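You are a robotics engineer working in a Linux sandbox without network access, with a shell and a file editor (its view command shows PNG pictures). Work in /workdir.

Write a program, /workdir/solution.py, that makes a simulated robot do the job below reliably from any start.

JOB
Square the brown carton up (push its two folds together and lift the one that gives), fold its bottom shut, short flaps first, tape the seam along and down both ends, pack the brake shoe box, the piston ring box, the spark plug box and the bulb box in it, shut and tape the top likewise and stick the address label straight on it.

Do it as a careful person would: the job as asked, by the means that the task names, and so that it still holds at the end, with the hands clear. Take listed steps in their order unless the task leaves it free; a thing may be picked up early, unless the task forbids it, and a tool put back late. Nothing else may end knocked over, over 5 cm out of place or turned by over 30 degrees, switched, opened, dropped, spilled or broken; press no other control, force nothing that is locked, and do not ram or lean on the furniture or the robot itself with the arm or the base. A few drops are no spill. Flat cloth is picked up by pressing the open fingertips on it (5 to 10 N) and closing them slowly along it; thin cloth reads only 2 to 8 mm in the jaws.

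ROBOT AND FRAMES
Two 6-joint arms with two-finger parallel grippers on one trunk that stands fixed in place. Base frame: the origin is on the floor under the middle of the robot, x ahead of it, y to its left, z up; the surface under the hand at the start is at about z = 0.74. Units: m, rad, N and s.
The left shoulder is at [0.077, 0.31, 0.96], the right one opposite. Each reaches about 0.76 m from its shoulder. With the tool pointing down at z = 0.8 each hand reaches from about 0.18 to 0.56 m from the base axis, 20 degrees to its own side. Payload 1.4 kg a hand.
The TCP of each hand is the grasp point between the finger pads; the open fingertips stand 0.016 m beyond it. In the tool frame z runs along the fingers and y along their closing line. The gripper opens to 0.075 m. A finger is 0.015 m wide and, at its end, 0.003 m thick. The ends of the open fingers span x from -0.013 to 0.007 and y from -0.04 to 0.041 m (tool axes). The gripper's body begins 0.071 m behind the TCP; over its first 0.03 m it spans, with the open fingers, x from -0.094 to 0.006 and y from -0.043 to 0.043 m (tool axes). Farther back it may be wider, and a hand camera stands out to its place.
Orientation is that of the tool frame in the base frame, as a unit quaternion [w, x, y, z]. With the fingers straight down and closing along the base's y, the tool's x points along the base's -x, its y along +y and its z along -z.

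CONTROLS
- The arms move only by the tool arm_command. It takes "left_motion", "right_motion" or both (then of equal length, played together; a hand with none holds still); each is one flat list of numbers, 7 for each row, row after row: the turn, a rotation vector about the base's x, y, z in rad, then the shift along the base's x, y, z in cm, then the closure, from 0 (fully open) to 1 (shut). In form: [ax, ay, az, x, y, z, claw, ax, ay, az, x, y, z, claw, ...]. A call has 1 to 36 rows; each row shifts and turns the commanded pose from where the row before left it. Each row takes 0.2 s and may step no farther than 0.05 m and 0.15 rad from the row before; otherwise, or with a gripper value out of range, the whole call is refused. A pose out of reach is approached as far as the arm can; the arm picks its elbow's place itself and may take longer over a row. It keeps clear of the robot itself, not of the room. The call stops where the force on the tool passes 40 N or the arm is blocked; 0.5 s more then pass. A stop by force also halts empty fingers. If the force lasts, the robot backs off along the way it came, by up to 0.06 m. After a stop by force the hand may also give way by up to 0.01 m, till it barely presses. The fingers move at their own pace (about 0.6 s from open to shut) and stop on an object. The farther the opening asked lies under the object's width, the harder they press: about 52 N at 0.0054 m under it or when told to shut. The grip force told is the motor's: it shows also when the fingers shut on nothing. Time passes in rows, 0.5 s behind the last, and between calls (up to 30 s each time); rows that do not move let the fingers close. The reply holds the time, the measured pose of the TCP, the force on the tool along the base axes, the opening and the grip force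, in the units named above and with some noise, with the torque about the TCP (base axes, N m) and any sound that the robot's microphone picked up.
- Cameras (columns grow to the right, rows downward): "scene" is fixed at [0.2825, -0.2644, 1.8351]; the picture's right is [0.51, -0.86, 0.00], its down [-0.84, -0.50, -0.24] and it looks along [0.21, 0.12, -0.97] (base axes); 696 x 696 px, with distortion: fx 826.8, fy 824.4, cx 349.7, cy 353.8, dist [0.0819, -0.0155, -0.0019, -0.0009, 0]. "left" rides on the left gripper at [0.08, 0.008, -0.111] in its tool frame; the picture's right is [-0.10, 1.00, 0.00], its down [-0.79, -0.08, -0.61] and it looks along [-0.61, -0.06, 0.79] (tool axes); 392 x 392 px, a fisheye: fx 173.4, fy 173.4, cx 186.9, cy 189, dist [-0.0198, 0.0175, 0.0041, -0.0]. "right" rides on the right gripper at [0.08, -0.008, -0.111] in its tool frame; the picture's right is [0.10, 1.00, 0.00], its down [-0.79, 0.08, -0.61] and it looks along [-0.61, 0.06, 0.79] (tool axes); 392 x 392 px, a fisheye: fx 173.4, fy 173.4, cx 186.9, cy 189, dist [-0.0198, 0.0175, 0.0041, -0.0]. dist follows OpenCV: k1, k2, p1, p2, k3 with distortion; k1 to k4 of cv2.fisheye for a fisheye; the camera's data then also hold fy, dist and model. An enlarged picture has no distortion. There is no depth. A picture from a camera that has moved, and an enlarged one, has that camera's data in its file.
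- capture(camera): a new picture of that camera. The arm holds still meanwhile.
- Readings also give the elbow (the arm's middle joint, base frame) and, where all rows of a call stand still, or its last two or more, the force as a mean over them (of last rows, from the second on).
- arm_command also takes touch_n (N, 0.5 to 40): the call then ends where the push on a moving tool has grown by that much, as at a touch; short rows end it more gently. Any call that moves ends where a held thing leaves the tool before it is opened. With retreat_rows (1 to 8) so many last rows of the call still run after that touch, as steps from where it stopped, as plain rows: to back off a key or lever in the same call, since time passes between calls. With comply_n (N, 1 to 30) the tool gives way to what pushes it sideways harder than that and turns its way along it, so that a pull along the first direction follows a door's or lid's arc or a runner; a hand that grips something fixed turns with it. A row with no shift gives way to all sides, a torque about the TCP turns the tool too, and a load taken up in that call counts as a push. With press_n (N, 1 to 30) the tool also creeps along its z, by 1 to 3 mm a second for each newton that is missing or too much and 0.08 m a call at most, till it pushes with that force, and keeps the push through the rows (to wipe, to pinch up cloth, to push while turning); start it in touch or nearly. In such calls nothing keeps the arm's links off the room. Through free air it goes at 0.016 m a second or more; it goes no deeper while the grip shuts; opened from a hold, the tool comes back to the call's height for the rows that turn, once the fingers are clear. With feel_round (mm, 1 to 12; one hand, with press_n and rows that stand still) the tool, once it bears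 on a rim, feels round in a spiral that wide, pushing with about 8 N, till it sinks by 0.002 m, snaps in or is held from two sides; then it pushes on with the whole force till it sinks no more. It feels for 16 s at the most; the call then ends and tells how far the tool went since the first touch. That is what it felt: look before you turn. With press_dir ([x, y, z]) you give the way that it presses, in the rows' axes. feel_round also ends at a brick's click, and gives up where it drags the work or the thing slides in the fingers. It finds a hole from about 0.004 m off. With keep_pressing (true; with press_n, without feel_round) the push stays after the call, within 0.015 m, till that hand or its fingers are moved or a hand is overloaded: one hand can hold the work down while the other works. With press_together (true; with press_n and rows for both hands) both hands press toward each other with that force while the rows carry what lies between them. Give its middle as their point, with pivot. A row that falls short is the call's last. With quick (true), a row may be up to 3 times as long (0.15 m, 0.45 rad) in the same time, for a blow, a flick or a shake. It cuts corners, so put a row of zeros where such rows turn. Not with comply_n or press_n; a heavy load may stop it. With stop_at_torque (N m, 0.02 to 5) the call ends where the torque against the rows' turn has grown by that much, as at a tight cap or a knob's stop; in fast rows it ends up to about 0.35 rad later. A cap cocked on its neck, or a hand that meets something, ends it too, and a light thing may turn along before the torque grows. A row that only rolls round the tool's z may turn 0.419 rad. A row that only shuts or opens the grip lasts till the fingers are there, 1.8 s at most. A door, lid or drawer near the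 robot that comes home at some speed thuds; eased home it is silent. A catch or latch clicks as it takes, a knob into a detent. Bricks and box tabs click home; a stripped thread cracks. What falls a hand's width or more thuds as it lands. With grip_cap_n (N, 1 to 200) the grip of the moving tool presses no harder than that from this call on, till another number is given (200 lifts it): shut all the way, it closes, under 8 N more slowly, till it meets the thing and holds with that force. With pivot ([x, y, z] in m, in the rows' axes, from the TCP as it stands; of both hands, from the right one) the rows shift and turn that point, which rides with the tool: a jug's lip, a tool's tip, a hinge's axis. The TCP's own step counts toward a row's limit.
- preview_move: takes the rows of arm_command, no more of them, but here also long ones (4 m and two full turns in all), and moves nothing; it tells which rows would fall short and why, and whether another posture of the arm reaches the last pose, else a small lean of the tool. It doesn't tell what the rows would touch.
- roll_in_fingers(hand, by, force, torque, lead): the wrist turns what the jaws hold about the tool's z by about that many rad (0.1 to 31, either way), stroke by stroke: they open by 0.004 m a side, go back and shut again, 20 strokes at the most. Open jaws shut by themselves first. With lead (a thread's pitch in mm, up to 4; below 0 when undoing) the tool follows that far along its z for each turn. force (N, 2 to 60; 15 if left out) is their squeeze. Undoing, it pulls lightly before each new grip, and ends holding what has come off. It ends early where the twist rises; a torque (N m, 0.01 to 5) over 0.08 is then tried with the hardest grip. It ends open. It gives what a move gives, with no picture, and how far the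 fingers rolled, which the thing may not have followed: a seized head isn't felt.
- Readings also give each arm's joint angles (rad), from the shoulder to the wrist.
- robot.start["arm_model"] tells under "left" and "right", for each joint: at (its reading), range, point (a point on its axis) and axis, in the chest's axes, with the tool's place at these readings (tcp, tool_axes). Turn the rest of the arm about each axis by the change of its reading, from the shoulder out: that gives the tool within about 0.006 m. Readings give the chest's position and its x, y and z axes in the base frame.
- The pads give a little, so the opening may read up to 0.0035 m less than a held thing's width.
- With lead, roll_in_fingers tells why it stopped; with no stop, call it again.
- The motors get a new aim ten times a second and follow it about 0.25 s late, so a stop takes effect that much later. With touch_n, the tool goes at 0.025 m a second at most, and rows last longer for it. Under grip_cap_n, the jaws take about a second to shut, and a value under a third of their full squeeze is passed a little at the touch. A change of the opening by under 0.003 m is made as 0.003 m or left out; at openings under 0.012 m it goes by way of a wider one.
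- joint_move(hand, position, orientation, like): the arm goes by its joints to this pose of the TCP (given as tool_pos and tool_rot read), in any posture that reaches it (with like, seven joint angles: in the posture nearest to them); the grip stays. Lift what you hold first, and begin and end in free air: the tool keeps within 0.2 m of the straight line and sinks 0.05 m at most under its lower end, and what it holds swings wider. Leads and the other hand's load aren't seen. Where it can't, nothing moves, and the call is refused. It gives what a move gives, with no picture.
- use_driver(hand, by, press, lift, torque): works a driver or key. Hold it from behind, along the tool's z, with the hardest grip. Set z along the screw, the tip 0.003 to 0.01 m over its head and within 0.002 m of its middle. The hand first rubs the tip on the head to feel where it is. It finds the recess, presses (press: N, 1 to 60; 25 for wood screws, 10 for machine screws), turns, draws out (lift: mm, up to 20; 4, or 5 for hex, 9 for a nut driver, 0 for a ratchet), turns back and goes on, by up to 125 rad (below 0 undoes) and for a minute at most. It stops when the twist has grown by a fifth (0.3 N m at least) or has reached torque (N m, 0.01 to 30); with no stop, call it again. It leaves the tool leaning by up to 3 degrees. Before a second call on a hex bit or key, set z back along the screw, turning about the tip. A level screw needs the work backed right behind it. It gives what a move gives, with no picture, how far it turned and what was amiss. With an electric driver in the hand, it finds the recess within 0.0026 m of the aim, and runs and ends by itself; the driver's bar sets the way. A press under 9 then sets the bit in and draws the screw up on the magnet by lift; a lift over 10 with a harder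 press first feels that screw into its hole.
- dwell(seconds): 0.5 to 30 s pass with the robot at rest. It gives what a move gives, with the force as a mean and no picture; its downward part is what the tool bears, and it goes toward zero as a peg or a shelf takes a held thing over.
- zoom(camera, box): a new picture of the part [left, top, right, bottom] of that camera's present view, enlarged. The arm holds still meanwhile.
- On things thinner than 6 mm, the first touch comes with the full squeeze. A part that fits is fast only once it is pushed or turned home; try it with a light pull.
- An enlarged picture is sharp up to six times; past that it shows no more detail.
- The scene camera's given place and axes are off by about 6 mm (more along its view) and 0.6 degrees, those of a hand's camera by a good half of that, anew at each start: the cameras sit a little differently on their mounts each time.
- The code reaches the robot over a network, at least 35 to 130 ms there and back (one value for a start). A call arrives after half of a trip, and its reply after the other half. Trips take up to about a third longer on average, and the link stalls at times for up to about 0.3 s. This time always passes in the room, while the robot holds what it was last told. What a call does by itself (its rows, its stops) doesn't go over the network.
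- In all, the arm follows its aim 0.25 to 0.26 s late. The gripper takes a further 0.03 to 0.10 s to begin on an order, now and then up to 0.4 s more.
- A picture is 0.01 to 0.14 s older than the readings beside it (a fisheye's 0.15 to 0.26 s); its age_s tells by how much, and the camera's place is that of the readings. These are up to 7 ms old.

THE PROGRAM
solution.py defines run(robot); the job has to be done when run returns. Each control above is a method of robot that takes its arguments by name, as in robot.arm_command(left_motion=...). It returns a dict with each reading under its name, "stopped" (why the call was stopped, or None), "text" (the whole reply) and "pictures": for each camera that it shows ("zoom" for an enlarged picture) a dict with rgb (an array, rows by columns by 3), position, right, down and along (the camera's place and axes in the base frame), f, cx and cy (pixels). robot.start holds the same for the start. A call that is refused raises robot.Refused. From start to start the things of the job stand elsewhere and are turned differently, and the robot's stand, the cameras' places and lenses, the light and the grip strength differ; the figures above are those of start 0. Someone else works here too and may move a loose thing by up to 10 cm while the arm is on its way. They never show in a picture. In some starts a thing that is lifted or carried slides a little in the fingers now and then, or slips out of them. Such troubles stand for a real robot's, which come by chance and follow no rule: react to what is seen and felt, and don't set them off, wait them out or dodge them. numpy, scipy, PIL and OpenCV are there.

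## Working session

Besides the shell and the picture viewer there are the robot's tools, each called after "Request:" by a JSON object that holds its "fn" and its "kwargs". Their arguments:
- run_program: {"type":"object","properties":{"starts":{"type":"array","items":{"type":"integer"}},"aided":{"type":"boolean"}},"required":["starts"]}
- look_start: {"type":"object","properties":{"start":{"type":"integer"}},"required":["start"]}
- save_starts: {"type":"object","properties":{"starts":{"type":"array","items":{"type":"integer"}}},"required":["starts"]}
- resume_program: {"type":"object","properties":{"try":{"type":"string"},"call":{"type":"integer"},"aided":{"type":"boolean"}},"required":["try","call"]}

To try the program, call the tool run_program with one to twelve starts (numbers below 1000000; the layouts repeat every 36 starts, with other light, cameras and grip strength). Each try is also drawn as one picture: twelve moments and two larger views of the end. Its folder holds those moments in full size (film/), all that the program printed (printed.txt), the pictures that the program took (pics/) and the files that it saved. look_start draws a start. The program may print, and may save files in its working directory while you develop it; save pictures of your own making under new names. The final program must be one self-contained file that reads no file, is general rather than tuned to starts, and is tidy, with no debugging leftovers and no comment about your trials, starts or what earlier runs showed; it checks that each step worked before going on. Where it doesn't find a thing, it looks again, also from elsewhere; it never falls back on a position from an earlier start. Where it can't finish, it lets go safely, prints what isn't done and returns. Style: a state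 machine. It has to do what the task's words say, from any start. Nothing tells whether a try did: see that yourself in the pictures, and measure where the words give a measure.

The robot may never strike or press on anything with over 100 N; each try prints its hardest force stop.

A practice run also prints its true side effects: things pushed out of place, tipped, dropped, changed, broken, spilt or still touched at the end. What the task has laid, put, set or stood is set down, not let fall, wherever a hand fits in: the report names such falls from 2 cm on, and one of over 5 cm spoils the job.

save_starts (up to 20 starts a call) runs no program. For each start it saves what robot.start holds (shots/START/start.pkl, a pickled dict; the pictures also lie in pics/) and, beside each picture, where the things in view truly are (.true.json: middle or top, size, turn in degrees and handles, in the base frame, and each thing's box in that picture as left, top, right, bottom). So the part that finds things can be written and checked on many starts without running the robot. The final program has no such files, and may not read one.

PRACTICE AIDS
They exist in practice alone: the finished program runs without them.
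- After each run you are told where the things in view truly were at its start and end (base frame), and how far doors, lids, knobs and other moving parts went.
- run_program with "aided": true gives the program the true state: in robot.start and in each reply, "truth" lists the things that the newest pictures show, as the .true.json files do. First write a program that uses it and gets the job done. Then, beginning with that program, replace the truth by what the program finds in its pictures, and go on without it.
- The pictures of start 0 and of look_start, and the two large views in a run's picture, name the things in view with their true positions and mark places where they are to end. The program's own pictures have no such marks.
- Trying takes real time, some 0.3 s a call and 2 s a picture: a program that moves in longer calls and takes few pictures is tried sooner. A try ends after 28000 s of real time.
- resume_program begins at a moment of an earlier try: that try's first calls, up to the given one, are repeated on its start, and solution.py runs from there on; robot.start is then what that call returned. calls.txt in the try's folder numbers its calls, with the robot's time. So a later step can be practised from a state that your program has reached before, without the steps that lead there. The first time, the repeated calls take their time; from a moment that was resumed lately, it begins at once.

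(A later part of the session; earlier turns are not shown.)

```bash
cd /workdir && cat job.py | head -c 29000
```

```text
from eye import *

# --------------------------------------------------------------------------
# The job
# --------------------------------------------------------------------------
CREASE_SETS = 8               # seconds for which a crease is held bent
SQUARE_ENOUGH = 14            # degrees
LABEL_DROOP = 15              # degrees by which it hangs below the line of the fingers
PACKING_TILTS = (20, 28)
ROOM = 0.1                    # the carton needs the table up to this y
SPRUNG_OPEN = {'left': 85, 'right': 85, 'near': 52, 'far': 52}      # flaps that were folded and let go
SIDE_STEPS = vec(0, -14, 14, -28, 28, -42, 42) / 1000
SQUEEZE_LEANS = ((33, 25), (40, 20), (33, 30))
LOOKOUTS = {'left': ((0.3, 0.33, 0.95, 0, 20), (0.36, 0.14, 1.08, -30, 30), (0.48, 0.28, 0.98, 0, 45)),
            'right': ((0.35, -0.55, 0.92, -30, 20), (0.33, -0.42, 1.06, 0, 25), (0.46, -0.6, 0.97, -30, 40),
                      (0.36, -0.16, 1.08, 30, 30))}
MOST_SETBACKS = 7             # in one state
MOST_STEPS = 90               # in all
WEIGHTS = {'brake shoe box': 2.5, 'piston ring box': 0.5, 'spark plug box': 0.5, 'bulb box': 0.3}


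class Job:
    """A state machine: each state is a method that does one step, checks it and names the next state."""

    def __init__(self, arms, eye):
        self.arms, self.eye = arms, eye
        self.left, self.right = self.hands = arms.hands
        self.state = 'calibrate'
        self.things = {}              # what stands on the table beside the carton, by name
        self.carton = None
        self.view = None              # the last picture of it
        self.guesses = []             # other states in which the last step may have left it
        self.held = None              # the hand, what it holds, where that was and how it is held
        self.gun_home = None
        self.packed = {}
        self.setbacks = 0             # in the present state
        self.strokes = 0              # of tape, two to a seam
        self.aside = 0.0              # how far beside the seam the roller has to be aimed

    def run(self):
        for _ in range(MOST_STEPS):
            try:
                if self.setbacks and self.carton:
                    self.look()
                self.state, self.setbacks = getattr(self, self.state)(), 0
            except (Trouble, self.arms.robot.Refused) as trouble:
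                print('%s: %s' % (self.state, trouble))
                self.setbacks += 1
                self.let_go()
            if not self.state:
                return
            if self.setbacks > MOST_SETBACKS:
                break
        self.let_go()
        print('Not done: the step "%s" and those after it.' % self.state)

    def let_go(self):
        """Stops pressing, puts back what is held and takes the hands out of the way."""
        for _ in range(3):
            with suppress(Trouble, self.arms.robot.Refused):
                for hand in self.hands:
                    self.withdraw(hand)
                    self.arms.anchor(hand)
                if self.held:
                    self.put_back(*self.held)
                self.park()
                return

    def withdraw(self, hand):
        holding = self.held and self.held[0] is hand and (hand.width > 0.012 or self.held[1] == 'label')
        if self.held and self.held[0] is hand and not holding:
            self.released(hand)
        hand.trim = 0 * hand.trim
        here = Aim(hand.point(), hand.R, hand.aim.grip if holding else min(hand.aim.grip, closure(hand.width + 0.012)))
        self.arms.go(hand, here, hold=2)
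        ways = [here.by(np.outer((0.3, 0.6, 1), 0.06 * unit(way))) for way in (Z, -hand.R[:, 2], Z - hand.R[:, 2], Z + hand.side * Y)]
        best = max(ways, key=lambda way: scores(hand, way.point - way.R @ TIP, np.array([way.R] * 3), self.obstacles(), hand.width).sum())
        self.arms.go(hand, best.but(point=best.point[-1]), speed=0.05)

    def released(self, hand):
        self.held, hand.load, hand.carried = None, (0.0, ZERO), NOTHING

    def put_back(self, hand, name, there, way):
        if name == 'gun':
            return self.lay_gun(there, way)
        if name == 'label':
            return self.return_label(there, way)
        aim = way.at(there.centre, way.yaw, there.centre[2] - there.size[2] / 2)
        self.arms.travel(hand, aim.by(0.06 * Z, grip=SHUT), self.obstacles())
        self.set_down(hand, name, way, aim)
        self.things[name] = there
        self.arms.shift(hand, 0.07 * Z)

    # ---- shared ----------------------------------------------------------
    def others(self, *but):
        return [block for name, block in self.things.items() if name not in but]

    def obstacles(self, *but):
        return self.others(*but) + (self.carton.blocks() if self.carton else [])

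    def park(self, *hands):
        for hand in hands or self.hands:
            rests = resting(hand)
            rest = min(rests, key=lambda aim: self.eye.hiding(hand, aim) + 0.015 * rests.index(aim))
            if norm(hand.point() - rest.point) > 0.03:
                self.arms.travel(hand, rest, self.obstacles())

    def seek(self, name, find, view=None):
        """Looks for a thing from above; where it does not show, the hands look for it from nearer by."""
        found = find(view or self.eye.view())
        for hand in (self.right,) if name == 'tape gun' else self.hands:
            for x, y, z, azimuth, tilt in LOOKOUTS[hand.name]:
                aim = Aim(vec(x, y, z), tool(azimuth, tilt), OPEN)
                if not found and hand.gaps(hand.angles(aim), self.obstacles(), 0.075) > 0.02:
                    self.arms.travel(hand, aim, self.obstacles())
                    found = find(self.eye.view(hand))
            if not found or name != 'tape gun':
                self.park(hand)
        if not found:
            raise Trouble('the %s is nowhere to be seen' % name)
        return found

    def locate(self, names):
        """Finds these items, and the feeder, anew."""
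        view = self.eye.view()
        label = self.eye.label(view) or self.things['label']
        self.things.update(label=label, feeder=feeder(label))
        for name in names:
            self.things[name] = self.seek(name, lambda view: self.eye.item(view, name, self.carton), view)

    def glance(self):
        """Where the carton is, with the hands left where they are."""
        self.view = self.eye.view(around=self.carton.c * (1, 1, 0) + 0.85 * Z)
        return self.eye.carton(self.view, self.carton, *self.guesses)

    def look(self):
        """Parks the hands and looks at the carton."""
        self.park()
        self.carton = self.glance() or self.seek(
            'carton', lambda view: self.eye.carton_anywhere(view, self.carton, *self.guesses))
        self.guesses = []
        return self.carton

    def approach(self, aims_for):
        """Brings the hands to their aims beside the carton, and again if it has been moved meanwhile."""
        for _ in range(3):
            before = self.carton
            for hand, aim in zip(self.hands, aims_for(before)):
                if aim is not None:
                    self.arms.travel(hand, aim.but(push=ZERO), self.obstacles())
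            now = self.glance()
            if now and norm(now.c - before.c) < 0.015 and abs(now.yaw - before.yaw) < 5:
                return before
            self.carton = now or before
            self.look()
        raise Trouble('the carton does not stay in its place')

    def take_flap(self, hand, aim):
        self.arms.go(hand, aim, speed=0.08)
        self.arms.grip(hand, SHUT, grip_cap_n=200)
        if not 0.001 < hand.width < 0.007:
            raise Trouble('the flap is not in the hand')

    def fetch(self):
        """Draws the open carton back to its place by a flap, if it has got away from there."""
        xy, yaw = self.work_pose(self.carton.rim < UPSIDE_DOWN)
        for _ in range(4):
            box = self.carton
            if max(norm(box.c[:2] - xy) / 0.04, abs(wrap(yaw - box.yaw)) / 9) < 1 + self.setbacks / 6:
                return
            hand, aims, there = towing(self.hands, box, xy, wrap(yaw - box.yaw), self.others())
            before = aims[0].by(-0.05 * aims[0].R[:, 2])
            self.arms.travel(hand, before.by(0.04 * Z), self.obstacles(), before)
            self.take_flap(hand, aims[0])
            self.guesses = [there]
            self.arms.go(hand, *(aim.but(grip=SHUT, push=0.5 * Z) for aim in aims), aims[-1].but(grip=SHUT), speed=0.05, rate=15)
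            self.carton, self.guesses = there, [box]
            self.arms.grip(hand, aims[-1].grip)
            self.arms.shift(hand, -0.06 * hand.aim.R[:, 2])
            hand.trim = 0 * hand.trim
            self.look()

    def spot(self, x, y):
        """A place near this one where the carton can turn clear of the table's edge and the label."""
        def cost(xy):
            gap = min(self.things[name].distance(vec(*xy, self.things[name].centre[2])) for name in ('label', 'feeder'))
            return norm(xy - (x, y)) + 3 * max(0, 0.18 - gap)

        least = min(max(self.eye.edges[0] + 0.1, x - 0.025), x)
        return min((vec(u, v) for u in np.linspace(least, x, 4) for v in np.linspace(y - 0.05, y, 6)), key=cost)

    def work_pose(self, upright):
        x = np.clip(self.eye.edges[0] + 0.105, 0.385, 0.45)
        y = np.interp(x, (0.41, 0.45), (-0.075, -0.04) if upright else (-0.11, -0.06))
        return self.spot(x, y), 19 if upright else np.interp(x, (0.41, 0.45), (15, 18))

    # ---- items -----------------------------------------------------------
    def pick(self, hand, name, choose):
        """Takes an item with the grasp that choose gives for it."""
        for _ in range(3):
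            item = self.things[name]
            grasp = choose(item)
            self.arms.travel(hand, grasp.pick.by(0.055 * Z), self.obstacles())
            self.arms.settle(hand)
            self.things[name] = self.eye.item_again(self.eye.view(hand), name, item)
            if not self.things[name]:
                del self.things[name]
                raise Trouble('the %s is gone from its place' % name)
            shift = self.things[name].centre - item.centre
            if norm(shift) < 0.02 and abs(wrap(bearing(self.things[name].R[:, 0]) - bearing(item.R[:, 0]), 180)) < 10:
                break
        else:
            raise Trouble('the %s does not stay in its place' % name)
        self.arms.go(hand, grasp.pick.by(shift + 0.03 * Z), grasp.pick.by(shift), speed=0.06)
        self.arms.settle(hand)
        self.arms.grip(hand, SHUT, grip_cap_n=25)
        hand.trim = 0 * hand.trim
        self.check_held(hand, name, grasp.width)
        self.held = hand, name, self.things.pop(name), grasp
        hand.load, hand.carried = (WEIGHTS[name], ZERO), grasp.balls()
        self.arms.shift(hand, 0.07 * Z)
        self.check_held(hand, name, grasp.width)
        return grasp

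    def check_held(self, hand, name, width):
        if abs(hand.width - width) > 0.009:
            raise Trouble('the %s is not in the %s hand' % (name, hand.name))

    def set_down(self, hand, name, grasp, aim):
        """Lowers the held item until it stands, and lets go of it."""
        self.check_held(hand, name, grasp.width)
        self.arms.go(hand, aim.by(0.012 * Z, grip=SHUT), speed=0.08)
        self.arms.learn(hand)
        self.arms.go(hand, aim.but(grip=SHUT, push=-(2 + hand.load[0]) * Z), speed=0.03, hold=1)
        height = hand.point(ZERO)[2] - aim.point[2]
        self.released(hand)
        self.arms.go(hand, aim.by(height * Z, grip=closure(grasp.width + 0.009)), hold=3)
        hand.trim = 0 * hand.trim
        return height

    def room_round(self, item, blocks):
        """How far an item lies, seen from above, from the blocks, within the table's edges and beyond the carton's room."""
        rim = (item.centre + (np.array(list(product(np.linspace(-0.5, 0.5, 5), (-0.5, 0, 0.5), (0,)))) * item.size) @ item.R.T) * (1, 1, 0)
        return (min((block.distance(rim + block.centre[2] * Z).min() for block in blocks), default=1),
                min(rim[:, 0].min() - self.eye.edges[0], self.eye.edges[1] - 0.01 - rim[:, 1].max()), rim[:, 1].min() - ROOM)

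    def shelf(self, hand, name, item):
        """The best grasp of an item, with a free place where the hand can put it for the left hand to take."""
        blocks, (near, left) = self.others(name), self.eye.edges
        flat = self.carton.blocks()
        rows = np.arange(0.13, left - 0.03, 0.0125) if hand is self.left else np.arange(-0.15, 0.1, 0.025)
        places = [(vec(x, y, TABLE), blocks + flat) for x in np.arange(near + 0.045, 0.58, 0.02) for y in rows]
        if hand is self.right and self.carton.angle < FLAT:
            places += [(self.carton.c + k * self.carton.a + 2 * CARD * Z, blocks) for k in (0.07, 0.02)]
        options = []
        for (point, near_by), swing in product(places, (0, 20, -20, 40, -40)):
            way = point - self.left.base
            there = lying(point, bearing(way) + swing, item.size, point[2])
            gap, margin, beyond = self.room_round(there, near_by)
            if gap > 0.012 and margin > 0 and (hand is self.right or beyond > 0.008):
                options.append((abs(norm(way[:2]) - 0.36) + abs(swing) / 400 + 3 * max(0, 0.04 - gap)
                                + 4 * max(0, 0.02 - margin) - 0.4 * point[1], there))
        options = [there for _, there in sorted(options, key=lambda pair: pair[0])]
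        if hand is self.right:
            options = [there for there in options if norm(there.centre - hand.base) < 0.55]
            options = (there for there in options if grasps(self.left, there, blocks + flat, (10, 25)))
        else:
            names = [name] + [other for other in ITEMS if other != name and self.ready(other, self.things)]
            options = (there for there in options[:200] if all(self.ready(other, {**self.things, name: there}) for other in names))
        options = list(islice(options, 25))
        best = (-np.inf, None, None)
        for merit, grasp in grasps(hand, item, blocks, (0, 9, 18, 27, 36, 44, 50, 54), SKEWS, (0, 12, -12), (0, -0.3, -0.44))[:30]:
            if merit < best[0]:
                break
            for rank, (there, half) in enumerate(product(options, (0, 180))):
                aim = grasp.at(there.centre, bearing(there.R[:, 0]) + half, there.centre[2] - item.size[2] / 2)
                if merit - rank / 200 > best[0] and ease(hand, [aim, aim.by(0.07 * Z)], blocks) > 0.4:
                    best = merit - rank / 200, grasp, (aim, there)
        return best

    def packing_grasps(self, name, things):
        gone = list(ITEMS)[:list(ITEMS).index(name) + 1]
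        return grasps(self.left, things[name], [block for other, block in things.items() if other not in gone], PACKING_TILTS)

    def ready(self, name, things):
        """Whether an item lies out of the carton's way, and so that the left hand can take it when its turn comes."""
        item = things.get(name)
        return (item is not None and self.room_round(item, [])[2] > 0
                and any(merit > 0.2 for merit, _ in self.packing_grasps(name, things)))

    def nudge(self, name):
        """Draws an item that the jaws cannot get at to where it has more room, with the fingertips on its top."""
        item, blocks, ways = self.things[name], self.obstacles(name), []
        top = item.centre + item.size[2] / 2 * Z
        for hand, way, far, tilt in product(self.hands, range(0, 360, 20), (0.05, 0.1), (15, 35, 55)):
            shifts = np.outer((0, 0.5, 1), far * heading(way))
            _, (midway, *_), (gap, margin, _) = (self.room_round(item.moved(item.centre + shift), blocks) for shift in shifts)
            aims = [Aim(top + shift, tool(bearing(top - hand.base), tilt), SHUT, -6 * Z) for shift in shifts]
            ways.append((min(ease(hand, aims, blocks), 0.4) + 15 * (min(gap, 0.04) + min(midway, 0) + 3 * min(margin, 0))
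                         - 3 * abs(norm((aims[-1].point - self.left.base)[:2]) - 0.38) - tilt / 500, hand, aims))
        _, hand, (first, _, last) = max(ways, key=lambda way: way[0])
        self.park(hand.other)
        self.arms.travel(hand, first.by(0.05 * Z, push=ZERO), self.obstacles())
        self.arms.settle(hand)
        self.arms.go(hand, first.but(push=ZERO), first, last.but(push=last.push + 3 * unit(last.point - first.point)), last,
                     last.but(push=ZERO), last.by(0.06 * Z, push=ZERO), speed=0.05)
        hand.trim = 0 * hand.trim

    def shelve(self, name):
        """Moves an item to the left, or to between the hands first if only the right hand reaches it."""
        first = self.things[name]
        plans = {hand: self.shelf(hand, name, first) for hand in self.hands
                 if hand is self.left or first.centre[1] < 0.15 and isinstance(self.carton, Tube)}
        hand = max(plans, key=lambda hand: plans[hand][0] - 0.6 * (hand is self.right))

        if plans[hand][1] is None:
            return self.nudge(name)

        def choose(item):
            if item is not first:
                plans[hand] = self.shelf(hand, name, item)
            if plans[hand][1] is None:
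                raise Trouble('the %s is out of reach' % name)
            return plans[hand][1]

        self.park(hand.other)
        grasp = self.pick(hand, name, choose)
        aim, there = plans[hand][2]
        self.arms.travel(hand, aim.by(0.06 * Z, grip=SHUT), self.obstacles())
        self.set_down(hand, name, grasp, aim)
        self.things[name] = there
        self.arms.shift(hand, 0.07 * Z)

    # ---- the gun ---------------------------------------------------------
    def lift_gun(self, grip):
        hand = self.right
        for _ in range(3):
            planned = on_handle(self.things['gun'], grip)
            if planned.R[2, 2] > -0.5 or ease(hand, [planned]) < 0.15:
                return False
            self.arms.travel(hand, planned.by(0.06 * Z), self.obstacles())
            self.arms.settle(hand)
            self.things['gun'] = self.eye.gun(self.eye.view(hand)) or self.seek('tape gun', self.eye.gun)
            aim = on_handle(self.things['gun'], grip)
            if norm(aim.point - planned.point) < 0.02 and norm(rotvec(aim.R @ planned.R.T)) < 0.35:
                break
        else:
            raise Trouble('the tape gun does not stay in its place')
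        self.arms.go(hand, aim.by(0.04 * Z), aim, speed=0.06)
        self.arms.settle(hand)
        self.arms.grip(hand, SHUT, grip_cap_n=200)
        hand.trim = 0 * hand.trim
        self.check_held(hand, 'tape gun', np.mean(HANDLE_SECTION))
        self.gun_home = self.gun_home or self.things['gun']
        self.held = hand, 'gun', self.things.pop('gun'), grip
        hand.load = 3.5, grip.T @ (0.03 * X - HANDLE)
        hand.carried = np.array([[*(grip.T @ (centre - HANDLE)), radius] for centre, radius in GUN_BALLS])
        self.arms.shift(hand, 0.06 * Z)
        self.check_held(hand, 'tape gun', np.mean(HANDLE_SECTION))
        return True

    def lay_gun(self, gun, grip):
        hand, aim = self.right, on_handle(gun, grip).but(grip=SHUT)
        self.arms.travel(hand, aim.by(0.05 * Z), self.obstacles())
        self.arms.settle(hand)
        self.arms.go(hand, aim, speed=0.04)
        self.released(hand)
        self.arms.go(hand, aim, hold=1)
        self.arms.grip(hand, closure(0.06))
        hand.trim = 0 * hand.trim
        self.things['gun'] = gun
        self.arms.shift(hand, -0.07 * frame(gun.R[:, 0], aim.R[:, 2])[:, 0])

    def take_gun(self):
        """The grip for taping can be had only where the gun lies hub up and turned to the left."""
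        for _ in range(5):
            if 'gun' not in self.things:
                self.things['gun'] = self.seek('tape gun', self.eye.gun)
            if self.lift_gun(TAPE_GRIP):
                return
            self.carry_gun(GUN_REST)
        raise Trouble('the tape gun cannot be taken for taping')

    def carry_gun(self, there):
        """Lays the gun down elsewhere. If it has fallen over or lies out of reach, it is brought one step nearer to that."""
        def merit(way):
            grip, goal = way
            aims = [on_handle(place, grip).by(up * Z) for place in (gun, goal) for up in (0, 0.06)]
            return min(ease(hand, aims, blocks), 0.7) - 0.3 * max(2, norm(hand.angles(aims[0]) - hand.angles(aims[-1])))

        def free(place):
            gap, margin, _ = self.room_round(place, blocks)
            return gap > 0.02 and margin > 0.01

        hand, gun, blocks = self.right, self.things['gun'], self.obstacles('gun')
        roll = roll_of(gun)
        places = (gun_at((x, y), yaw, GUN_HALF_OVER) for x, y, yaw in product((0.4, 0.45), (-0.48, -0.54), range(0, 360, 20)))
        goals = list(filter(free, places)) if roll == 180 else []
        grip, goal = max(product([rot(X, -roll) @ grip for grip in CARRY_GRIPS], goals or [there]), key=merit)
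        if abs(roll) != 90 and self.lift_gun(grip):
            self.lay_gun(goal, grip)
        else:
            over, *aims = poking(hand, self.things['gun'], blocks)
            self.arms.travel(hand, over, self.obstacles())
            self.arms.go(hand, *aims, speed=0.05)
        if roll or self.things['gun'] is not there:
            self.park(hand)
            self.things['gun'] = self.seek('tape gun', self.eye.gun)

    # ---- the label -------------------------------------------------------
    def label_way(self, label):
        """The best way to hold the label for both peeling and laying: its merit, the pitch and the grip."""
        self.things.update(label=label, feeder=feeder(label))
        box, ways = self.carton, []
        blocks, under_lid = self.others('label', 'feeder') + box.blocks(), Block(box.c - 0.055 * Z, (SHORT, LONG, 0.1), box.R)
        for pitch, skew, flip in product((10, 15, 20, 25, 30), range(-20, 21, 10), (1, -1)):
            grip = label_grip(skew, flip)
            merit = min(ease(self.left, peeling(label, pitch, grip), blocks),
                        ease(self.left, lay_label(label_place(box), grip), [under_lid]), 0.5)
            ways.append((merit - (pitch + abs(skew)) / 150, pitch, grip))
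        return max(ways, key=lambda way: way[0])

    def take_label(self):
        """Peels the label off its feeder; tells where it lay and how it is held."""
        arms, hand = self.arms, self.left
        now = self.seek('label', self.eye.label)
        if self.label_way(now)[0] < 0.28:
            self.turn_to(vec(self.carton.c[0], -0.19), 10)
        for _ in range(3):
            label = now
            _, pitch, grip = self.label_way(label)
            before, pinch, *lifts = peeling(label, pitch, grip)
            arms.travel(hand, before, self.obstacles())
            arms.settle(hand)
            now = self.eye.label_near(self.eye.view(around=label.centre), label) or self.seek('label', self.eye.label)
            if norm(now.centre - label.centre) < 0.008:
                break
        else:
            raise Trouble('the label does not stay in its place')
        arms.go(hand, before.toward(pinch, 0.5), speed=0.04)
        arms.learn(hand)
        arms.go(hand, pinch, speed=0.04)
        arms.settle(hand)
        arms.grip(hand, SHUT, grip_cap_n=200)
        hand.trim = 0 * hand.trim
        self.held = hand, 'label', self.things.pop('label'), (pitch, grip)
        arms.go(hand, *lifts, speed=0.04)
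        hand.carried = np.array([[*(TIP + grip.T @ (ahead, 0, -ahead / 4)), 0.04] for ahead in (0.03, 0.07)])
        return label, grip

    def return_label(self, label, way):
        before, pinch, *lifts = peeling(label, *way)
        self.arms.travel(self.left, lifts[-1], self.obstacles(), speed=0.15)
        self.arms.go(self.left, *lifts[::-1], pinch.but(grip=SHUT), speed=0.04)
        self.released(self.left)
        self.things['label'] = label
        self.arms.grip(self.left, pinch.grip)
        self.arms.go(self.left, before, speed=0.04)

    # ---- states ----------------------------------------------------------
    def calibrate(self):
        """Each hand looks at the things from many postures; that shows where its fingers truly are."""
        self.things = {'all that lies about': Block((0.8, 0, TABLE), (1.2, 2, 0.17))}
        self.park()
        before, views = self.eye.overview(self.eye.view()), []
        if 'leaflet' in before:
            self.things['leaflet'] = before.pop('leaflet')
        if len(before) < 2:
            raise Trouble('too few things are in view')
        middle = vec(*np.mean([place_of(thing)[:2] for thing in before.values()], axis=0), TABLE)
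        for hand in self.hands:
            for aim in postures(hand, middle - (hand is self.right) * 0.08 * Y, self.others(), self.setbacks):
                self.arms.travel(hand, aim, self.others())
                views.append(self.eye.view(hand))
            self.park(hand)
        views.append(self.eye.view())
        after = self.eye.overview(views[-1])
        self.eye.calibrate(views, {name: after[name] for name in before if name in after
                                   and norm((place_of(after[name]) - place_of(before[name]))[:2]) < 0.003})
        return 'survey'

    def survey(self):
        view = self.eye.view()
        found = self.eye.overview(view)
        self.carton = found.pop('carton', None) or self.seek('carton', lambda view: self.eye.carton_anywhere(view, Tube(ZERO, 0, 2)))
        found['label'] = found.get('label') or self.seek('label', self.eye.label, view)
        self.things = {**found, 'feeder': feeder(found['label'])}
        self.things['gun'] = self.seek('tape gun', self.eye.gun, view)
        return 'clear'

    def clear(self):
        """Makes room for the carton, and brings each item to where it can be taken for packing."""
        for _ in range(12):
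            self.park()
            self.locate(ITEMS)
            amiss = [name for name in ITEMS if not self.ready(name, self.things)]
            if not amiss:
                return 'stand' if abs(self.carton.angle - 90) <= SQUARE_ENOUGH else 'square'
            self.shelve(min(amiss, key=lambda name: norm(self.things[name].centre - self.left.base)))
        raise Trouble('the items cannot be put in order')

    def bring_near(self):
        """Drags the flat carton to where both hands get at its folds with ease."""
        def merit(tube):
            aims = zip(beside_folds(tube, SQUEEZE_LEANS[0]), squeeze(tube, tube.angle, 0, SQUEEZE_LEANS[0]), squeeze(tube, 60, 0, (58, 0)))
            return min(ease(hand, [*its, its[1].by(0.025 * hand.side * tube.a)], self.others()) for hand, its in zip(self.hands, aims))

        def way(tube):
            return [dragging(hand, [tube.moved(tube.c + k * (goal.c - tube.c), tube.yaw + k * (goal.yaw - tube.yaw))
                                    for k in np.linspace(0, 1, 4)], self.others()) for hand in self.hands]

        for _ in range(3):
            goal = max((self.carton.moved((max(x, self.eye.edges[0] + 0.08), y), -3)
                        for x, y in product((0.37, 0.4, 0.43), (-0.19, -0.16, -0.13, -0.1))),
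                       key=lambda tube: merit(tube) - 0.8 * norm(tube.c - vec(0.42, -0.17, TABLE)))
            if self.carton.angle > 8 or self.carton.c[0] > 0.335 and merit(self.carton) > min(0.95, merit(goal) - 0.1):
                return
            paths = way(self.approach(lambda tube: [aims[0].by(0.04 * Z) for aims in way(tube)]))
            self.arms.move(*([aims[0].but(push=ZERO), aims[0]] for aims in paths), speed=0.05)
            self.guesses = [goal]
            self.arms.move(*([aim.but(push=aim.push + 3 * unit(aim.point - last.point)) for last, aim in zip(aims, aims[1:])]
                             for aims in paths), speed=0.06)
            self.arms.move(*([aims[-1], aims[-1].but(push=ZERO), aims[-1].by(0.05 * Z, push=ZERO)] for aims in paths))
            self.look()

    def open_up(self, tube, leans):
        """Pushes the right fold against a fingertip at the left one and lifts it; tells whether the carton has opened."""
        arms, first = self.arms, max(6, tube.angle)

        def press(*steps, **options):
            pairs = [squeeze(tube, angle, force, leans) for angle, force in steps]
            arms.move(*map(list, zip(*pairs)), **{'speed': 0.04, **options})
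            return norm(self.left.point() - self.right.point())

        left, right = squeeze(tube, tube.angle, 0, leans)
        arms.move(left.by(0.015 * Z, push=ZERO), right.by(0.015 * Z - 0.022 * tube.a, push=ZERO))
        arms.settle(*self.hands)
        arms.move(left, right.by(-0.022 * tube.a), speed=0.03, hold=1)
        arms.go(self.right, right.but(push=right.push + 5 * tube.a), speed=0.025)
        press((tube.angle, 9), speed=0.025, hold=1)
        if tube.angle > 25:
            return True
        before = press((first, 9), hold=1)
        press((first, 15), hold=2)
       
```

```bash
cd /workdir && cat job.py | tail -c +28900
```

```text
    return True
        before = press((first, 9), hold=1)
        press((first, 15), hold=2)
        press((first, 23), hold=2)
        press((first + 16, 18), speed=0.02)
        if before - press((first + 28, 10), hold=1) > 0.009 and norm(self.left.point() - left.point) < 0.018:
            return True
        press((first + 20, 8), (tube.angle, 6), (tube.angle, 0))
        arms.move(left.by(0.02 * Z, push=ZERO), right.by(0.02 * Z - 0.02 * tube.a, push=ZERO), speed=0.05)
        return False

    def square(self):
        """Opens the carton between two fingertips, carries it to its place and bends it on till it stays open."""
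        if abs(self.look().angle - 90) <= SQUARE_ENOUGH:
            return 'stand'
        self.bring_near()
        arms, leans = self.arms, SQUEEZE_LEANS[self.setbacks % len(SQUEEZE_LEANS)]
        goal = Tube((np.clip(self.eye.edges[0] + 0.12, 0.44, 0.47), -0.2), 0, 70)
        tube = self.approach(lambda tube: beside_folds(tube, leans))
        tube = tube.moved(tube.c + 0.005 * tube.a, tube.yaw)
        if not self.open_up(tube, leans):
            raise Trouble('the carton does not open')
        left, right = squeeze(tube, 60, 8, (58, 0))
        left_end, right_end = squeeze(goal, 60, 8, (58, 0))
        self.guesses = [Tube(tube.c, tube.yaw, 50), goal, Tube(goal.c, 0, 10), Tube(goal.c, 0, 120)]
        arms.move(left, right, speed=0.06, rate=20)
        arms.move([aim.by(0.012 * Z, push=aim.push * (1, 1, 0) + 2 * Z) for aim in (left, left_end)] + [left_end],
                  [right.by(0.012 * Z), right_end.by(0.012 * Z), right_end], speed=0.06, rate=20)

        arms.go(self.right, *(bend(goal, angle, 2.5, down) for angle, down in ((75, 2), (90, 3), (105, 4), (115, 5))),
                speed=0.06, rate=25)
        arms.go(self.right, bend(goal, 115, 1, 6))
        arms.go(self.left, left_end.by(0.01 * goal.a + 0.005 * Z, push=ZERO), left_end.by(0.16 * goal.a + 0.1 * Z, push=ZERO))
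        arms.go(self.right, bend(goal, 135, 1, 8), speed=0.04)
        arms.wait(CREASE_SETS)
        arms.go(self.right, *(bend(goal, angle, 0, down) for angle, down in ((130, 3), (115, 2), (100, 1), (82, 0))),
                speed=0.05, rate=25)
        arms.shift(self.right, 0.08 * Z - 0.03 * goal.a)
        self.carton, self.guesses = Tube(goal.c + 0.01 * goal.a, 0, 90), []
        if abs(self.look().angle - 90) > SQUARE_ENOUGH:
            raise Trouble('the carton does not stay square')
        return 'clear'

    def roll(self, tube, box, far_end):
        """Stands a lying carton up by its near upper flap."""
        arms, hand = self.arms, self.left

        def before(tube, way):
            return roll_up(tube, box, far_end, *way)[0].by(-0.06 * tube.f, grip=closure(0.04))

        def merit(way):
            aims = [before(tube, way)] + roll_up(tube, box, far_end, *way)
            apart = hand.apart(np.array([hand.angles(aim) for aim in aims]), self.right.q).min()
            return min(ease(hand, aims), apart / 0.06 - 0.7, 0.6) - 3 * way[1] - abs(way[0] - 40) / 200

        arms.travel(self.right, resting(self.right)[2], self.obstacles())
        way, self.guesses = max(product((30, 40, 50, 60), (0, 0.03, 0.05)), key=merit), [box]
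        tube = self.approach(lambda tube: (before(tube, way), None))
        aims = roll_up(tube, box, far_end, *way)
        self.take_flap(hand, aims[0].but(grip=closure(0.04)))
        arms.go(hand, *aims[1:], speed=0.08, rate=25)
        self.carton, self.guesses = box, [tube]
        if norm(hand.point(ZERO) - aims[-1].point) > 0.018:
            arms.go(hand, aims[-1].by(0.045 * Z), aims[-1], speed=0.06)
        arms.grip(hand, closure(0.03))
        arms.shift(hand, 0.02 * Z - 0.05 * hand.aim.R[:, 2])
        if not isinstance(self.look(), Box):
            raise Trouble('the carton has fallen back')

    def stand(self):
        if isinstance(self.carton, Tube):
            if abs(self.carton.angle - 90) > SQUARE_ENOUGH:
                return 'square'
            self.roll(self.carton, Box(*self.work_pose(False), UPSIDE_DOWN), WALL / 2 + FLAP)
        return 'short_flaps'

    def short_flaps(self):
        """Both hands fold the short flaps in at once, so that their pushes cancel."""
        arms = self.arms

        def both(box, angle, off=0.0, up=0.0):
            return [fold_short(box, hand.name, angle).by(off * hand.side * box.a + up * Z) for hand in self.hands]

        self.fetch()
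        first = min(self.carton.angle['left'], self.carton.angle['right'], 60)
        box = self.approach(lambda box: both(box, first, 0.03, 0.04))
        arms.move(*(aim.but(push=ZERO) for aim in both(box, first, 0.015)))
        arms.learn(*self.hands)
        arms.move(*(aim.but(push=ZERO) for aim in both(box, first)), speed=0.04)
        for angle in (15, 30, 50, 70, 90, 108) + ((122,) if not self.packed else ()):
            if angle > first:
                arms.move(*both(box, angle), speed=0.05)
                arms.learn(*self.hands)
        arms.wait(CREASE_SETS)
        for hand in self.hands:
            hand.trim = 0 * hand.trim
        arms.move(*([fold_short(box, hand.name, angle).by(up * Z, push=ZERO) for angle, up in ((95, 0), (70, 0.015), (60, 0.07))]
                    for hand in self.hands), speed=0.08)
        box.angle.update(left=70, right=70)
        box = self.look()
        if min(box.angle['left'], box.angle['right']) < 45:
            raise Trouble('a short flap has sprung back')
        return 'long_flaps'

    def fold_near(self):
        """The right hand keeps the short flaps down till the near flap covers them, and then takes that flap over."""
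        arms, left, right = self.arms, self.left, self.right
        bare = self.carton.angle['near'] < 35

        def before(box):
            aim = pinch(box, 'near', box.angle['near'])
            return aim.by(-0.06 * aim.R[:, 2])

        def rolled(angle):
            return pinch(box, 'near', angle).but(grip=SHUT, push=-3 * Z, twist=0.6 * spring('near', angle) * box.a)

        box = self.approach(lambda box: (before(box), bar(box).by(0.07 * Z) if bare else None))
        self.take_flap(left, pinch(box, 'near', box.angle['near']))
        if bare:
            arms.go(right, bar(box).but(push=-2 * Z), speed=0.04)
            arms.go(left, *(rolled(angle) for angle in (15, 35, 55) if angle > box.angle['near']), rate=25)
            arms.go(right, right.aim.by(0.08 * Z, push=ZERO))
        box.angle.update(near=72, left=90, right=90)
        arms.go(left, rolled(72), rate=25)
        arms.travel(right, shove_near(box, 72).by(0.04 * Z, push=ZERO), self.obstacles())
        arms.go(right, shove_near(box, 72), speed=0.04)
        arms.go(left, left.aim.by(0.004 * Z, push=ZERO, twist=ZERO, grip=closure(0.016)), hold=2)
        arms.shift(left, -0.07 * left.aim.R[:, 2])
        arms.go(right, shove_near(box, 90).but(push=-18 * Z), speed=0.04)
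        if right.point()[2] > box.rim + 0.016:
            raise Trouble('the near flap does not go down')
        box.angle.update(near=90)

    def fold_far(self):
        """The left hand draws the far flap down, while the right one keeps the carton from following.

        The farther the flap has come, the less it is pulled, so that the fingertip does not slide off it."""
        arms, left, right = self.arms, self.left, self.right
        box = self.carton = self.glance() or self.carton
        press, landed = right.aim, right.point()
        beyond = hook_far(box, min(box.angle['far'], 0)).by(0.035 * box.f, push=ZERO)
        arms.travel(left, beyond.by(0.05 * Z), self.obstacles(), beyond)
        for angle in (12, 22, 32, 45, 60, 75):
            hook = hook_far(box, angle)
            ahead = np.clip(((box.crease('far') - left.point(hook.at)) @ box.f - 0.032) / 0.03, 0, 1)
            unbent = np.clip((angle - box.angle['far']) / min(angle, 30), 0, 1)
            hook.push = unbent * (hook.push - ahead * (hook.push @ box.f) * box.f)
            press = press.by(0.6 * (landed - right.point()) * (1, 1, 0))
            arms.move(hook, press.but(push=press.push - hook.push * (1, 1, 0)), speed=0.05)
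            left.trim = left.trim * (0.4 if angle > 40 else 1)
            arms.learn(left, gain=0.6)
        left.trim = 0 * left.trim
        box.angle.update(far=90)
        arms.move(hold_seam(box), press.but(point=landed), speed=0.04)
        arms.go(right, right.aim.by(0.05 * Z, push=ZERO))
        if left.point()[2] > box.rim + 0.016:
            raise Trouble('the far flap does not go down')

    def long_flaps(self):
        if self.carton.angle['near'] > 70:
            self.carton.angle = {side: min(angle, SPRUNG_OPEN[side]) for side, angle in self.carton.angle.items()}
            self.look()
        self.fetch()
        self.fold_near()
        self.fold_far()
        self.park(self.right)
        return 'tape'

    def roll_along(self, path, push):
        """Presses the roller on and rolls it; tells how often the tape ripped, and how early the roller touched."""
        arms, hand, hold = self.arms, self.right, self.left.aim
        away, first = -unit(push), path[0]
        arms.go(hand, first.by(0.035 * away), first.by(0.022 * away), speed=0.08)
        arms.learn(hand)
        before = arms.rips
        arms.go(hand, first.by(-0.02 * away), speed=0.04)
        early = (hand.point(first.at) - first.point) @ away
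        for aim in path:
            arms.move(hold.but(push=hold.push - push * (0.55, 0.55, 0)), aim.by(early * away, push=push), speed=0.04)
            if arms.rips == before and norm(aim.point - first.point) > 0.06:
                break
        arms.move(hold, [hand.aim.but(push=ZERO), hand.aim.by(0.035 * away, push=ZERO)], speed=0.08)
        print('  rips',arms.rips-before,'early %.3f'%early,gs(arms) if 'red tape gun' in arms.T else '')
        self.check_held(hand, 'tape gun', np.mean(HANDLE_SECTION))
        return arms.rips - before, early

    def lay_tape(self, path, push, enough):
        """Tape comes off the roll only on the seam, so the roller tries further aside till it is heard all the way."""
        def beside(aside):
            return [aim.by(aside * self.carton.f) for aim in path]

        for aside in self.aside + SIDE_STEPS:
            rips, early = self.roll_along(beside(aside), push)
            if rips:
                break
        else:
            raise Trouble('the tape does not take')
        self.aside = aside
        for nudged in (aside + 0.006, aside - 0.006):
            if rips < enough:
                rips, early = self.roll_along(beside(nudged), push)
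                self.aside = nudged if rips >= enough else aside
        return early

    def stroke(self):
        """Tapes up the right end, and along the seam to past its middle."""
        arms, hand, box = self.arms, self.right, self.carton
        wall = -OUTSIDE[1] / 2 - ROLLER_RADIUS
        arms.travel(hand, roller(box, wall - 0.04, -0.066, -60), self.obstacles())
        wall -= self.lay_tape([roller(box, wall, height, -60).by(0.002 * box.f) for height in np.linspace(-0.066, 0, 8)],
                              7 * box.a, 3)
        arms.go(hand, roller(box, wall - 0.025, 0.045, -50), speed=0.08, rate=25)
        self.lay_tape([roller(box, wall + along, ROLLER_RADIUS, -40).by(-0.005 * box.f) for along in np.linspace(0.03, 0.165, 8)],
                      -7 * Z, 5)
        arms.go(hand, roller(box, 0.022, 0.064, -40), roller(box, -0.19, 0.064, -40))

    def tape(self):
        """One stroke of the gun, while the left hand holds the lid."""
        arms, left = self.arms, self.left
        if left.aim.push[2] == 0:
            if max(self.eye.taped(self.view, self.carton)) < 0.4:
                return 'long_flaps'
            hold = hold_seam(self.approach(lambda box: (hold_seam(box).by(0.03 * Z), None)))
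            arms.go(left, hold.but(push=ZERO), hold, speed=0.08)
        hold = left.aim
        box = self.carton = self.glance() or self.carton
        if abs((left.point() - box.c) @ box.f) > 0.028:
            raise Trouble('the left hand does not hold both long flaps down')
        self.take_gun()
        self.stroke()
        self.lay_gun(GUN_REST, TAPE_GRIP)
        arms.go(left, hold.but(push=ZERO), hold.by(0.05 * Z, push=ZERO))
        box = self.look()
        here, beyond = self.eye.taped(self.view, box) > 0.85
        if not here:
            raise Trouble('the tape is not on the seam')
        self.strokes += 1
        return 'turn' if not beyond else 'gun_back' if self.packed else 'tip'

    def gun_back(self):
        for _ in range(5):
            gun = self.things['gun'] = self.seek('tape gun', self.eye.gun)
            if norm(gun.centre - self.gun_home.centre) < 0.025 and norm(rotvec(gun.R @ self.gun_home.R.T)) < 0.2:
                return 'label'
            self.carry_gun(self.gun_home)
            self.park(self.right)
        raise Trouble('the tape gun is not back in its place')

    def turn_to(self, xy, yaw):
        """Turns and shifts the shut carton between the hands."""
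        arms = self.arms
        for attempt in range(7):
            turn = wrap(yaw - self.carton.yaw + 60) - 60
            if max(abs(turn) / 5, norm(self.carton.c[:2] - xy) / 0.018) < 1 + (attempt + self.setbacks) / 10:
                self.carton = self.carton.moved(self.carton.c, wrap(self.carton.yaw, 180))
                return
            plan = []

            def beside(aim, height):
                return aim.by(height * Z - 0.025 * unit(aim.push), push=ZERO)

            def above(box):
                plan[:] = turning(self.hands, box, xy, wrap(yaw - box.yaw + 60) - 60, self.others())
                if plan[0] < -0.1:
                    raise Trouble('the corners of the carton are out of reach')
                return beside(plan[1][0], 0.045), beside(plan[2][0], 0.045)

            self.approach(above)
            _, left, right, there = plan
            arms.move(beside(left[0], 0), beside(right[0], 0), speed=0.08)
            arms.move(left[0], right[0], speed=0.04)
            self.guesses = [there]
            arms.move(left[1:], right[1:], speed=0.07, rate=25, hold=1)
            self.carton, self.guesses = there, [self.carton]
            arms.move(*([beside(aims[-1], 0), beside(aims[-1], 0.045)] for aims in (left, right)), speed=0.08)
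            self.look()
        raise Trouble('the carton does not turn')

    def tipping_spot(self):
        x = np.clip(self.eye.edges[0] + 0.1, 0.41, 0.45)
        return self.spot(x, np.interp(x, (0.42, 0.45), (-0.11, -0.09)))

    def turn(self):
        """Brings the other end of the seam to the right."""
        xy, yaw = self.work_pose(True) if self.packed else (self.tipping_spot(), 5)
        self.turn_to(xy, 180 + yaw)
        return 'tape'

    def tip(self):
        """Tips the carton forward on to a long wall, its open end toward the robot."""
        arms = self.arms
        if isinstance(self.carton, Tube):
            return 'right_up'
        self.turn_to(self.tipping_spot(), 5)
        forward = min(0.065, 0.48 - self.carton.c[0])

        def beside(box, out, up):
            return [tipping(hand, box, forward)[0].by(out * hand.side * box.a - 0.02 * box.f + up * Z) for hand in self.hands]

        box = self.approach(lambda box: beside(box, 0.04, 0.02))
        arms.move(*beside(box, 0.02, 0))
        arms.learn(*self.hands)
        paths = {hand: tipping(hand, box, forward) for hand in self.hands}
        arms.move(*(aims[0].by(0.012 * hand.side * box.a) for hand, aims in paths.items()), speed=0.04)
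        held = [[aim.by(0.002 * hand.side * box.a, push=0.3 * Z - 5 * hand.side * box.a) for aim in aims]
                for hand, aims in paths.items()]
        arms.move(*(aims[0] for aims in held), speed=0.03)
        self.guesses = [Tube(box.c + forward * box.f, box.yaw, 90, shut=True)]
        arms.move(*(aims[1:] for aims in held), speed=0.05, rate=25)
        self.carton, self.guesses = self.guesses[0], [box]
        arms.move(*([aims[-1], aims[-1].by(0.025 * hand.side * box.a + 0.02 * Z)] for hand, aims in paths.items()), speed=0.05)
        for hand in self.hands:
            hand.trim = 0 * hand.trim
        if not isinstance(self.look(), Tube):
            raise Trouble('the carton has not tipped')
        return 'right_up'

    def right_up(self):
        if isinstance(self.carton, Tube):
            self.roll(self.carton, Box(*self.work_pose(True), UPRIGHT), OUTSIDE[2] / 2)
        return 'pack'

    def pack(self):
        """Two items side by side, and the light ones on top of them."""
        hand, names = self.left, [name for name in ITEMS if name not in self.packed]
        if not names:
            return 'short_flaps'
        name = names[0]
        self.look()
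        self.fetch()
        box = self.carton
        if name not in self.things and self.eye.inside(self.view, name, box):
            self.packed[name] = 0, 0, TABLE
            return 'pack'
        self.locate(names)

        def choose(item):
            rated = self.packing_grasps(name, {**self.things, name: item})
            if not rated:
                raise Trouble('the %s cannot be taken as it lies' % name)
            return max(rated, key=lambda pair: pair[0] + 3 * min(0.3, room(pair[1])[0])
                       + 0.4 * min(0.7, ease(hand, [pair[1].pick, pair[1].pick.by(0.06 * Z)], box.blocks())))[1]

        def room(grasp):
            return max((ease(hand, entry(grasp, self.carton, along, 0, TABLE + 2 * CARD), self.carton.blocks()), along)
                       for along in (-0.01, -0.02, -0.03, -0.04, -0.05))

        if not self.packing_grasps(name, self.things):
            self.shelve(name)
            return 'pack'
        grasp = self.pick(hand, name, choose)
        box = self.carton = self.glance() or self.carton
        along = room(grasp)[1]
        row = -0.037 if len(self.packed) % 2 == 0 else 0.037
        below = [place for place in self.packed.values() if place[0] == row]
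        along, under = below[0][1:] if below else (along, TABLE + 2 * CARD)
        over, *down, aim = entry(grasp, box, along, row, under)
        self.arms.travel(hand, over, self.obstacles(), speed=0.15)
        self.check_held(hand, name, grasp.width)
        self.arms.learn(hand)
        self.arms.go(hand, *down, speed=0.08)
        height = self.set_down(hand, name, grasp, aim)
        self.packed[name] = row, along, under + height + grasp.size[2]
        self.arms.go(hand, *(step.but(grip=hand.aim.grip) for step in down[::-1] + [over]), speed=0.1)
        return 'pack'

    def label(self):
        """The left hand lays the label on the lid, and lets go of it once the right hand has pressed it on."""
        arms, left, right = self.arms, self.left, self.right
        self.look()
        home, grip = self.take_label()
        hover = lay_label(label_place(self.carton), grip)[0]
        arms.travel(left, hover.by(0.035 * Z), self.obstacles(), speed=0.15)
        arms.go(left, hover, speed=0.04)
        arms.settle(left)
        self.carton = self.glance() or self.carton
        way = left.R @ grip.T @ rot(Y, LABEL_DROOP)
        hanging = Block(left.point() + (LABEL_FREE - LABEL[0] / 2) * way[:, 0], LABEL, way)
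        seen = self.eye.label_near(self.view, hanging)
        print('  hanging',seen and mm(seen.centre-hanging.centre),seen and '%.0f'%(place_of(seen)[2]-place_of(hanging)[2]))
        if not seen and self.eye.label_near(self.eye.view(around=home.centre), home):
            self.released(left)
            raise Trouble('the label is still on its feeder')
        place, seen = label_place(self.carton), seen or hanging
        back = rot(Z, place_of(hanging)[2] - place_of(seen)[2])
        aims = [aim.but(point=place.centre + back @ (aim.point - place.centre + hanging.centre - seen.centre), R=back @ aim.R)
                for aim in lay_label(place, grip)]
        arms.go(left, *aims[:2], speed=0.04)
        arms.learn(left)
        self.released(left)
        self.things['label'], self.state = place, 'smooth'
        arms.go(left, *aims[2:], speed=0.04, hold=1)
        arms.travel(right, dab(place, 0.04).by(0.03 * Z), self.obstacles())
        arms.go(right, *dabbing(place, 0.04), dab(place, 0.04).by(0.012 * Z), *dabbing(place, 0.01), speed=0.06, hold=2)
        left.trim = 0 * left.trim
        arms.go(left, aims[-1].by(0.003 * Z, grip=closure(0.009)), hold=3)
        arms.go(left, left.aim.by(-0.035 * place.R[:, 0]), left.aim.by(-0.07 * place.R[:, 0] + 0.04 * Z), speed=0.04)
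        arms.go(right, right.aim.by(0.03 * Z, push=ZERO))
        return 'smooth'

    def smooth(self):
        """Strokes the label from its middle outward while the left hand holds the carton."""
        arms, place = self.arms, label_place(self.carton)
        hold = hold_corner(self.carton)
        arms.travel(self.left, hold.by(0.03 * Z, push=ZERO), self.obstacles())
        arms.go(self.left, hold.but(push=ZERO), hold, speed=0.08)
        arms.travel(self.right, dab(place, 0).by(0.02 * Z), self.obstacles())
        arms.go(self.right, *dabbing(place, -0.038), dab(place, -0.038).by(0.012 * Z), speed=0.06)
        for across, end in product((0, 0.025, -0.025), (-0.048, 0.048)):
            push = np.sign(end) * 3 * place.R[:, 0] - 6 * Z
            arms.go(self.right, *dabbing(place, -end / 5, across), dab(place, end, across, push), dab(place, end, across, -5 * Z),
                    dab(place, end, across).by(0.012 * Z), speed=0.06)
        arms.move(*([hand.aim.but(push=ZERO), hand.aim.by(0.05 * Z, push=ZERO)] for hand in self.hands))
        place = label_place(self.look())
        seen = self.eye.label_near(self.view, place)
        if not seen or abs(wrap(place_of(seen)[2] - place_of(place)[2], 90)) > 8:
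            print('Not done: the label is not straight on the carton.')
        return None


def run(robot):
    arms = Arms(robot)
    Job(arms, Eye(arms)).run()
```

```bash
cd /workdir && sed -n 172,186p eye.py; echo ...; sed -n 318,332p eye.py; head -8 arm.py; head -8 plan.py; head -12 vis.py; head -6 eye.py; grep -n "report\|quality\|strokes" dev.py
```

```text
            return sightings

        start = np.r_[np.zeros(42), np.ravel([place_of(thing) for thing in things.values()])]
        spread = np.r_[MOUNT_SPREAD, np.tile(0.55 * MOUNT_SPREAD, 2), np.tile(FLAW_SPREAD, 2), np.tile((0.05, 0.05, 10), len(things))]
        x, _ = adjust(scene, start, spread, (40, 8, 2), outlines)
        self.mounts, flaws = split(x)
        for hand in flaws:
            hand.amend(flaws[hand])
        self.report = x, [np.concatenate([o.errors(*s[1:3]) for o, s in zip(outlines, scene(x)) if s[0] is view]) for view, _ in used]

    # ---- things ----------------------------------------------------------
    def table(self, view):
        cells = np.uint8(view.map(view.mask('table'), TABLE, (0.17, -0.6), (1.0, 0.7)) > 0.5)
        cells = cv2.morphologyEx(cells, cv2.MORPH_OPEN, np.ones((7, 7), np.uint8))
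        near = np.argmax(cells.sum(1) > 40)
...
                x, worth = view.match(lambda x: placed(trial, x).blocks(), 'card', place_of(trial), (0.016, 0.016, 6))
                doubt = 0.01 * (trial is not guess) + 0.6 * min(norm(x[:2] - trial.c[:2]), 0.06)
                found.append((worth * (1 - doubt), placed(trial, x), x, free and trial.angle > 5))
        _, guess, x, free = max(found, key=lambda entry: entry[0])
        if isinstance(guess, Box):
            guess = self.flaps(view, guess)
        x = np.r_[x, guess.angle] if free else x
        x, outline = self.fit(view, lambda x: state(guess, x).blocks(), 'card', x, vec(0.01, 0.01, 5, 2)[:len(x)])
        carton = state(guess, x)
        self.quality = outline.met, view.share(carton.blocks(), 'card')
        if outline.met < 0.2 or view.share(carton.blocks(), 'card') < 0.55:
            return None
        return self.flaps(view, carton) if isinstance(carton, Box) else carton

    @staticmethod
from contextlib import suppress

import numpy as np
from scipy.spatial.transform import Rotation

# --------------------------------------------------------------------------
# Geometry
# --------------------------------------------------------------------------
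from arm import *
from itertools import islice, product

# --------------------------------------------------------------------------
# The things
# --------------------------------------------------------------------------
LONG, SHORT, WALL = 0.24, 0.17, 0.1014      # the carton between its creases
CARD, FLAP = 0.0035, 0.086
from plan import *
from copy import copy

import cv2
from scipy.ndimage import map_coordinates
from scipy.optimize import least_squares

# --------------------------------------------------------------------------
# Pictures
# --------------------------------------------------------------------------
HUES = {    # direction and half width in degrees, least and most strength, in logs of red and blue over green
    'table': (-170, 40, 0.1, 0.42), 'card': (-60, 18, 0.19, 9), 'red': (-14, 13, 0.35, 9),
from vis import *

# --------------------------------------------------------------------------
# Finding the things
# --------------------------------------------------------------------------
COLOURS = {**dict(zip(ITEMS, ('red', 'blue', 'yellow', 'green'))), 'label': 'white', 'carton': 'card'}
100:    O,R,t=cpose(b); return ' '.join(['C',str(mm(cmid(b)[0])),'y%.0f p%.0f'%(bearing(R[:,0])+90,np.degrees(np.arccos(np.clip(-R[2,1],-1,1))))+(' r%.0f'%np.degrees(np.arcsin(R[2,0])) if abs(R[2,0])>0.03 else '')+(' th%.0f'%t if abs(t-89)>3 else ''),' '.join('%s=%d%s'%(''.join(w[0] for w in n.split()[:2]),t['now'],'' if n in b.seen else '?') for n,t in sorted(b.T.items()) if 'flap' in n and abs(t['now'])>2.5 and not (b.job.strokes>0 and 'bottom' in n and t['now']>87))])
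104:        f=R[:,1]*np.sign(R[0,1]); return Tube(O if R[2,2]>0 and t<80 or t>100 else c-(0.085*cos(t)*R[:,0]*np.sign(R[2,2])),bearing(f),t if t>2.5 else 0,b.job.strokes>0)
129:        super().calibrate(views,things); x,res=s.report; s.off=np.r_[np.mean([p[:2]-s.arms.T[k]['centre'][:2] for k,p in zip(things,x[42:].reshape(-1,3)) if k in s.arms.T] or [(0,0)],0),0]
137:        print(' #%d'%b.n,c and '%s%s y%.0f %s'%(type(c).__name__[0],mm(c.c[:2]),c.yaw,'%.0f'%c.angle if isinstance(c,Tube) else '/'.join('%.0f'%a for a in c.angle.values())),'q%.1f %.1f'%s.quality,t); return c
146:            if name==s.until and s.strokes>=s.after or s.setbacks>s.most: raise StopIteration
```

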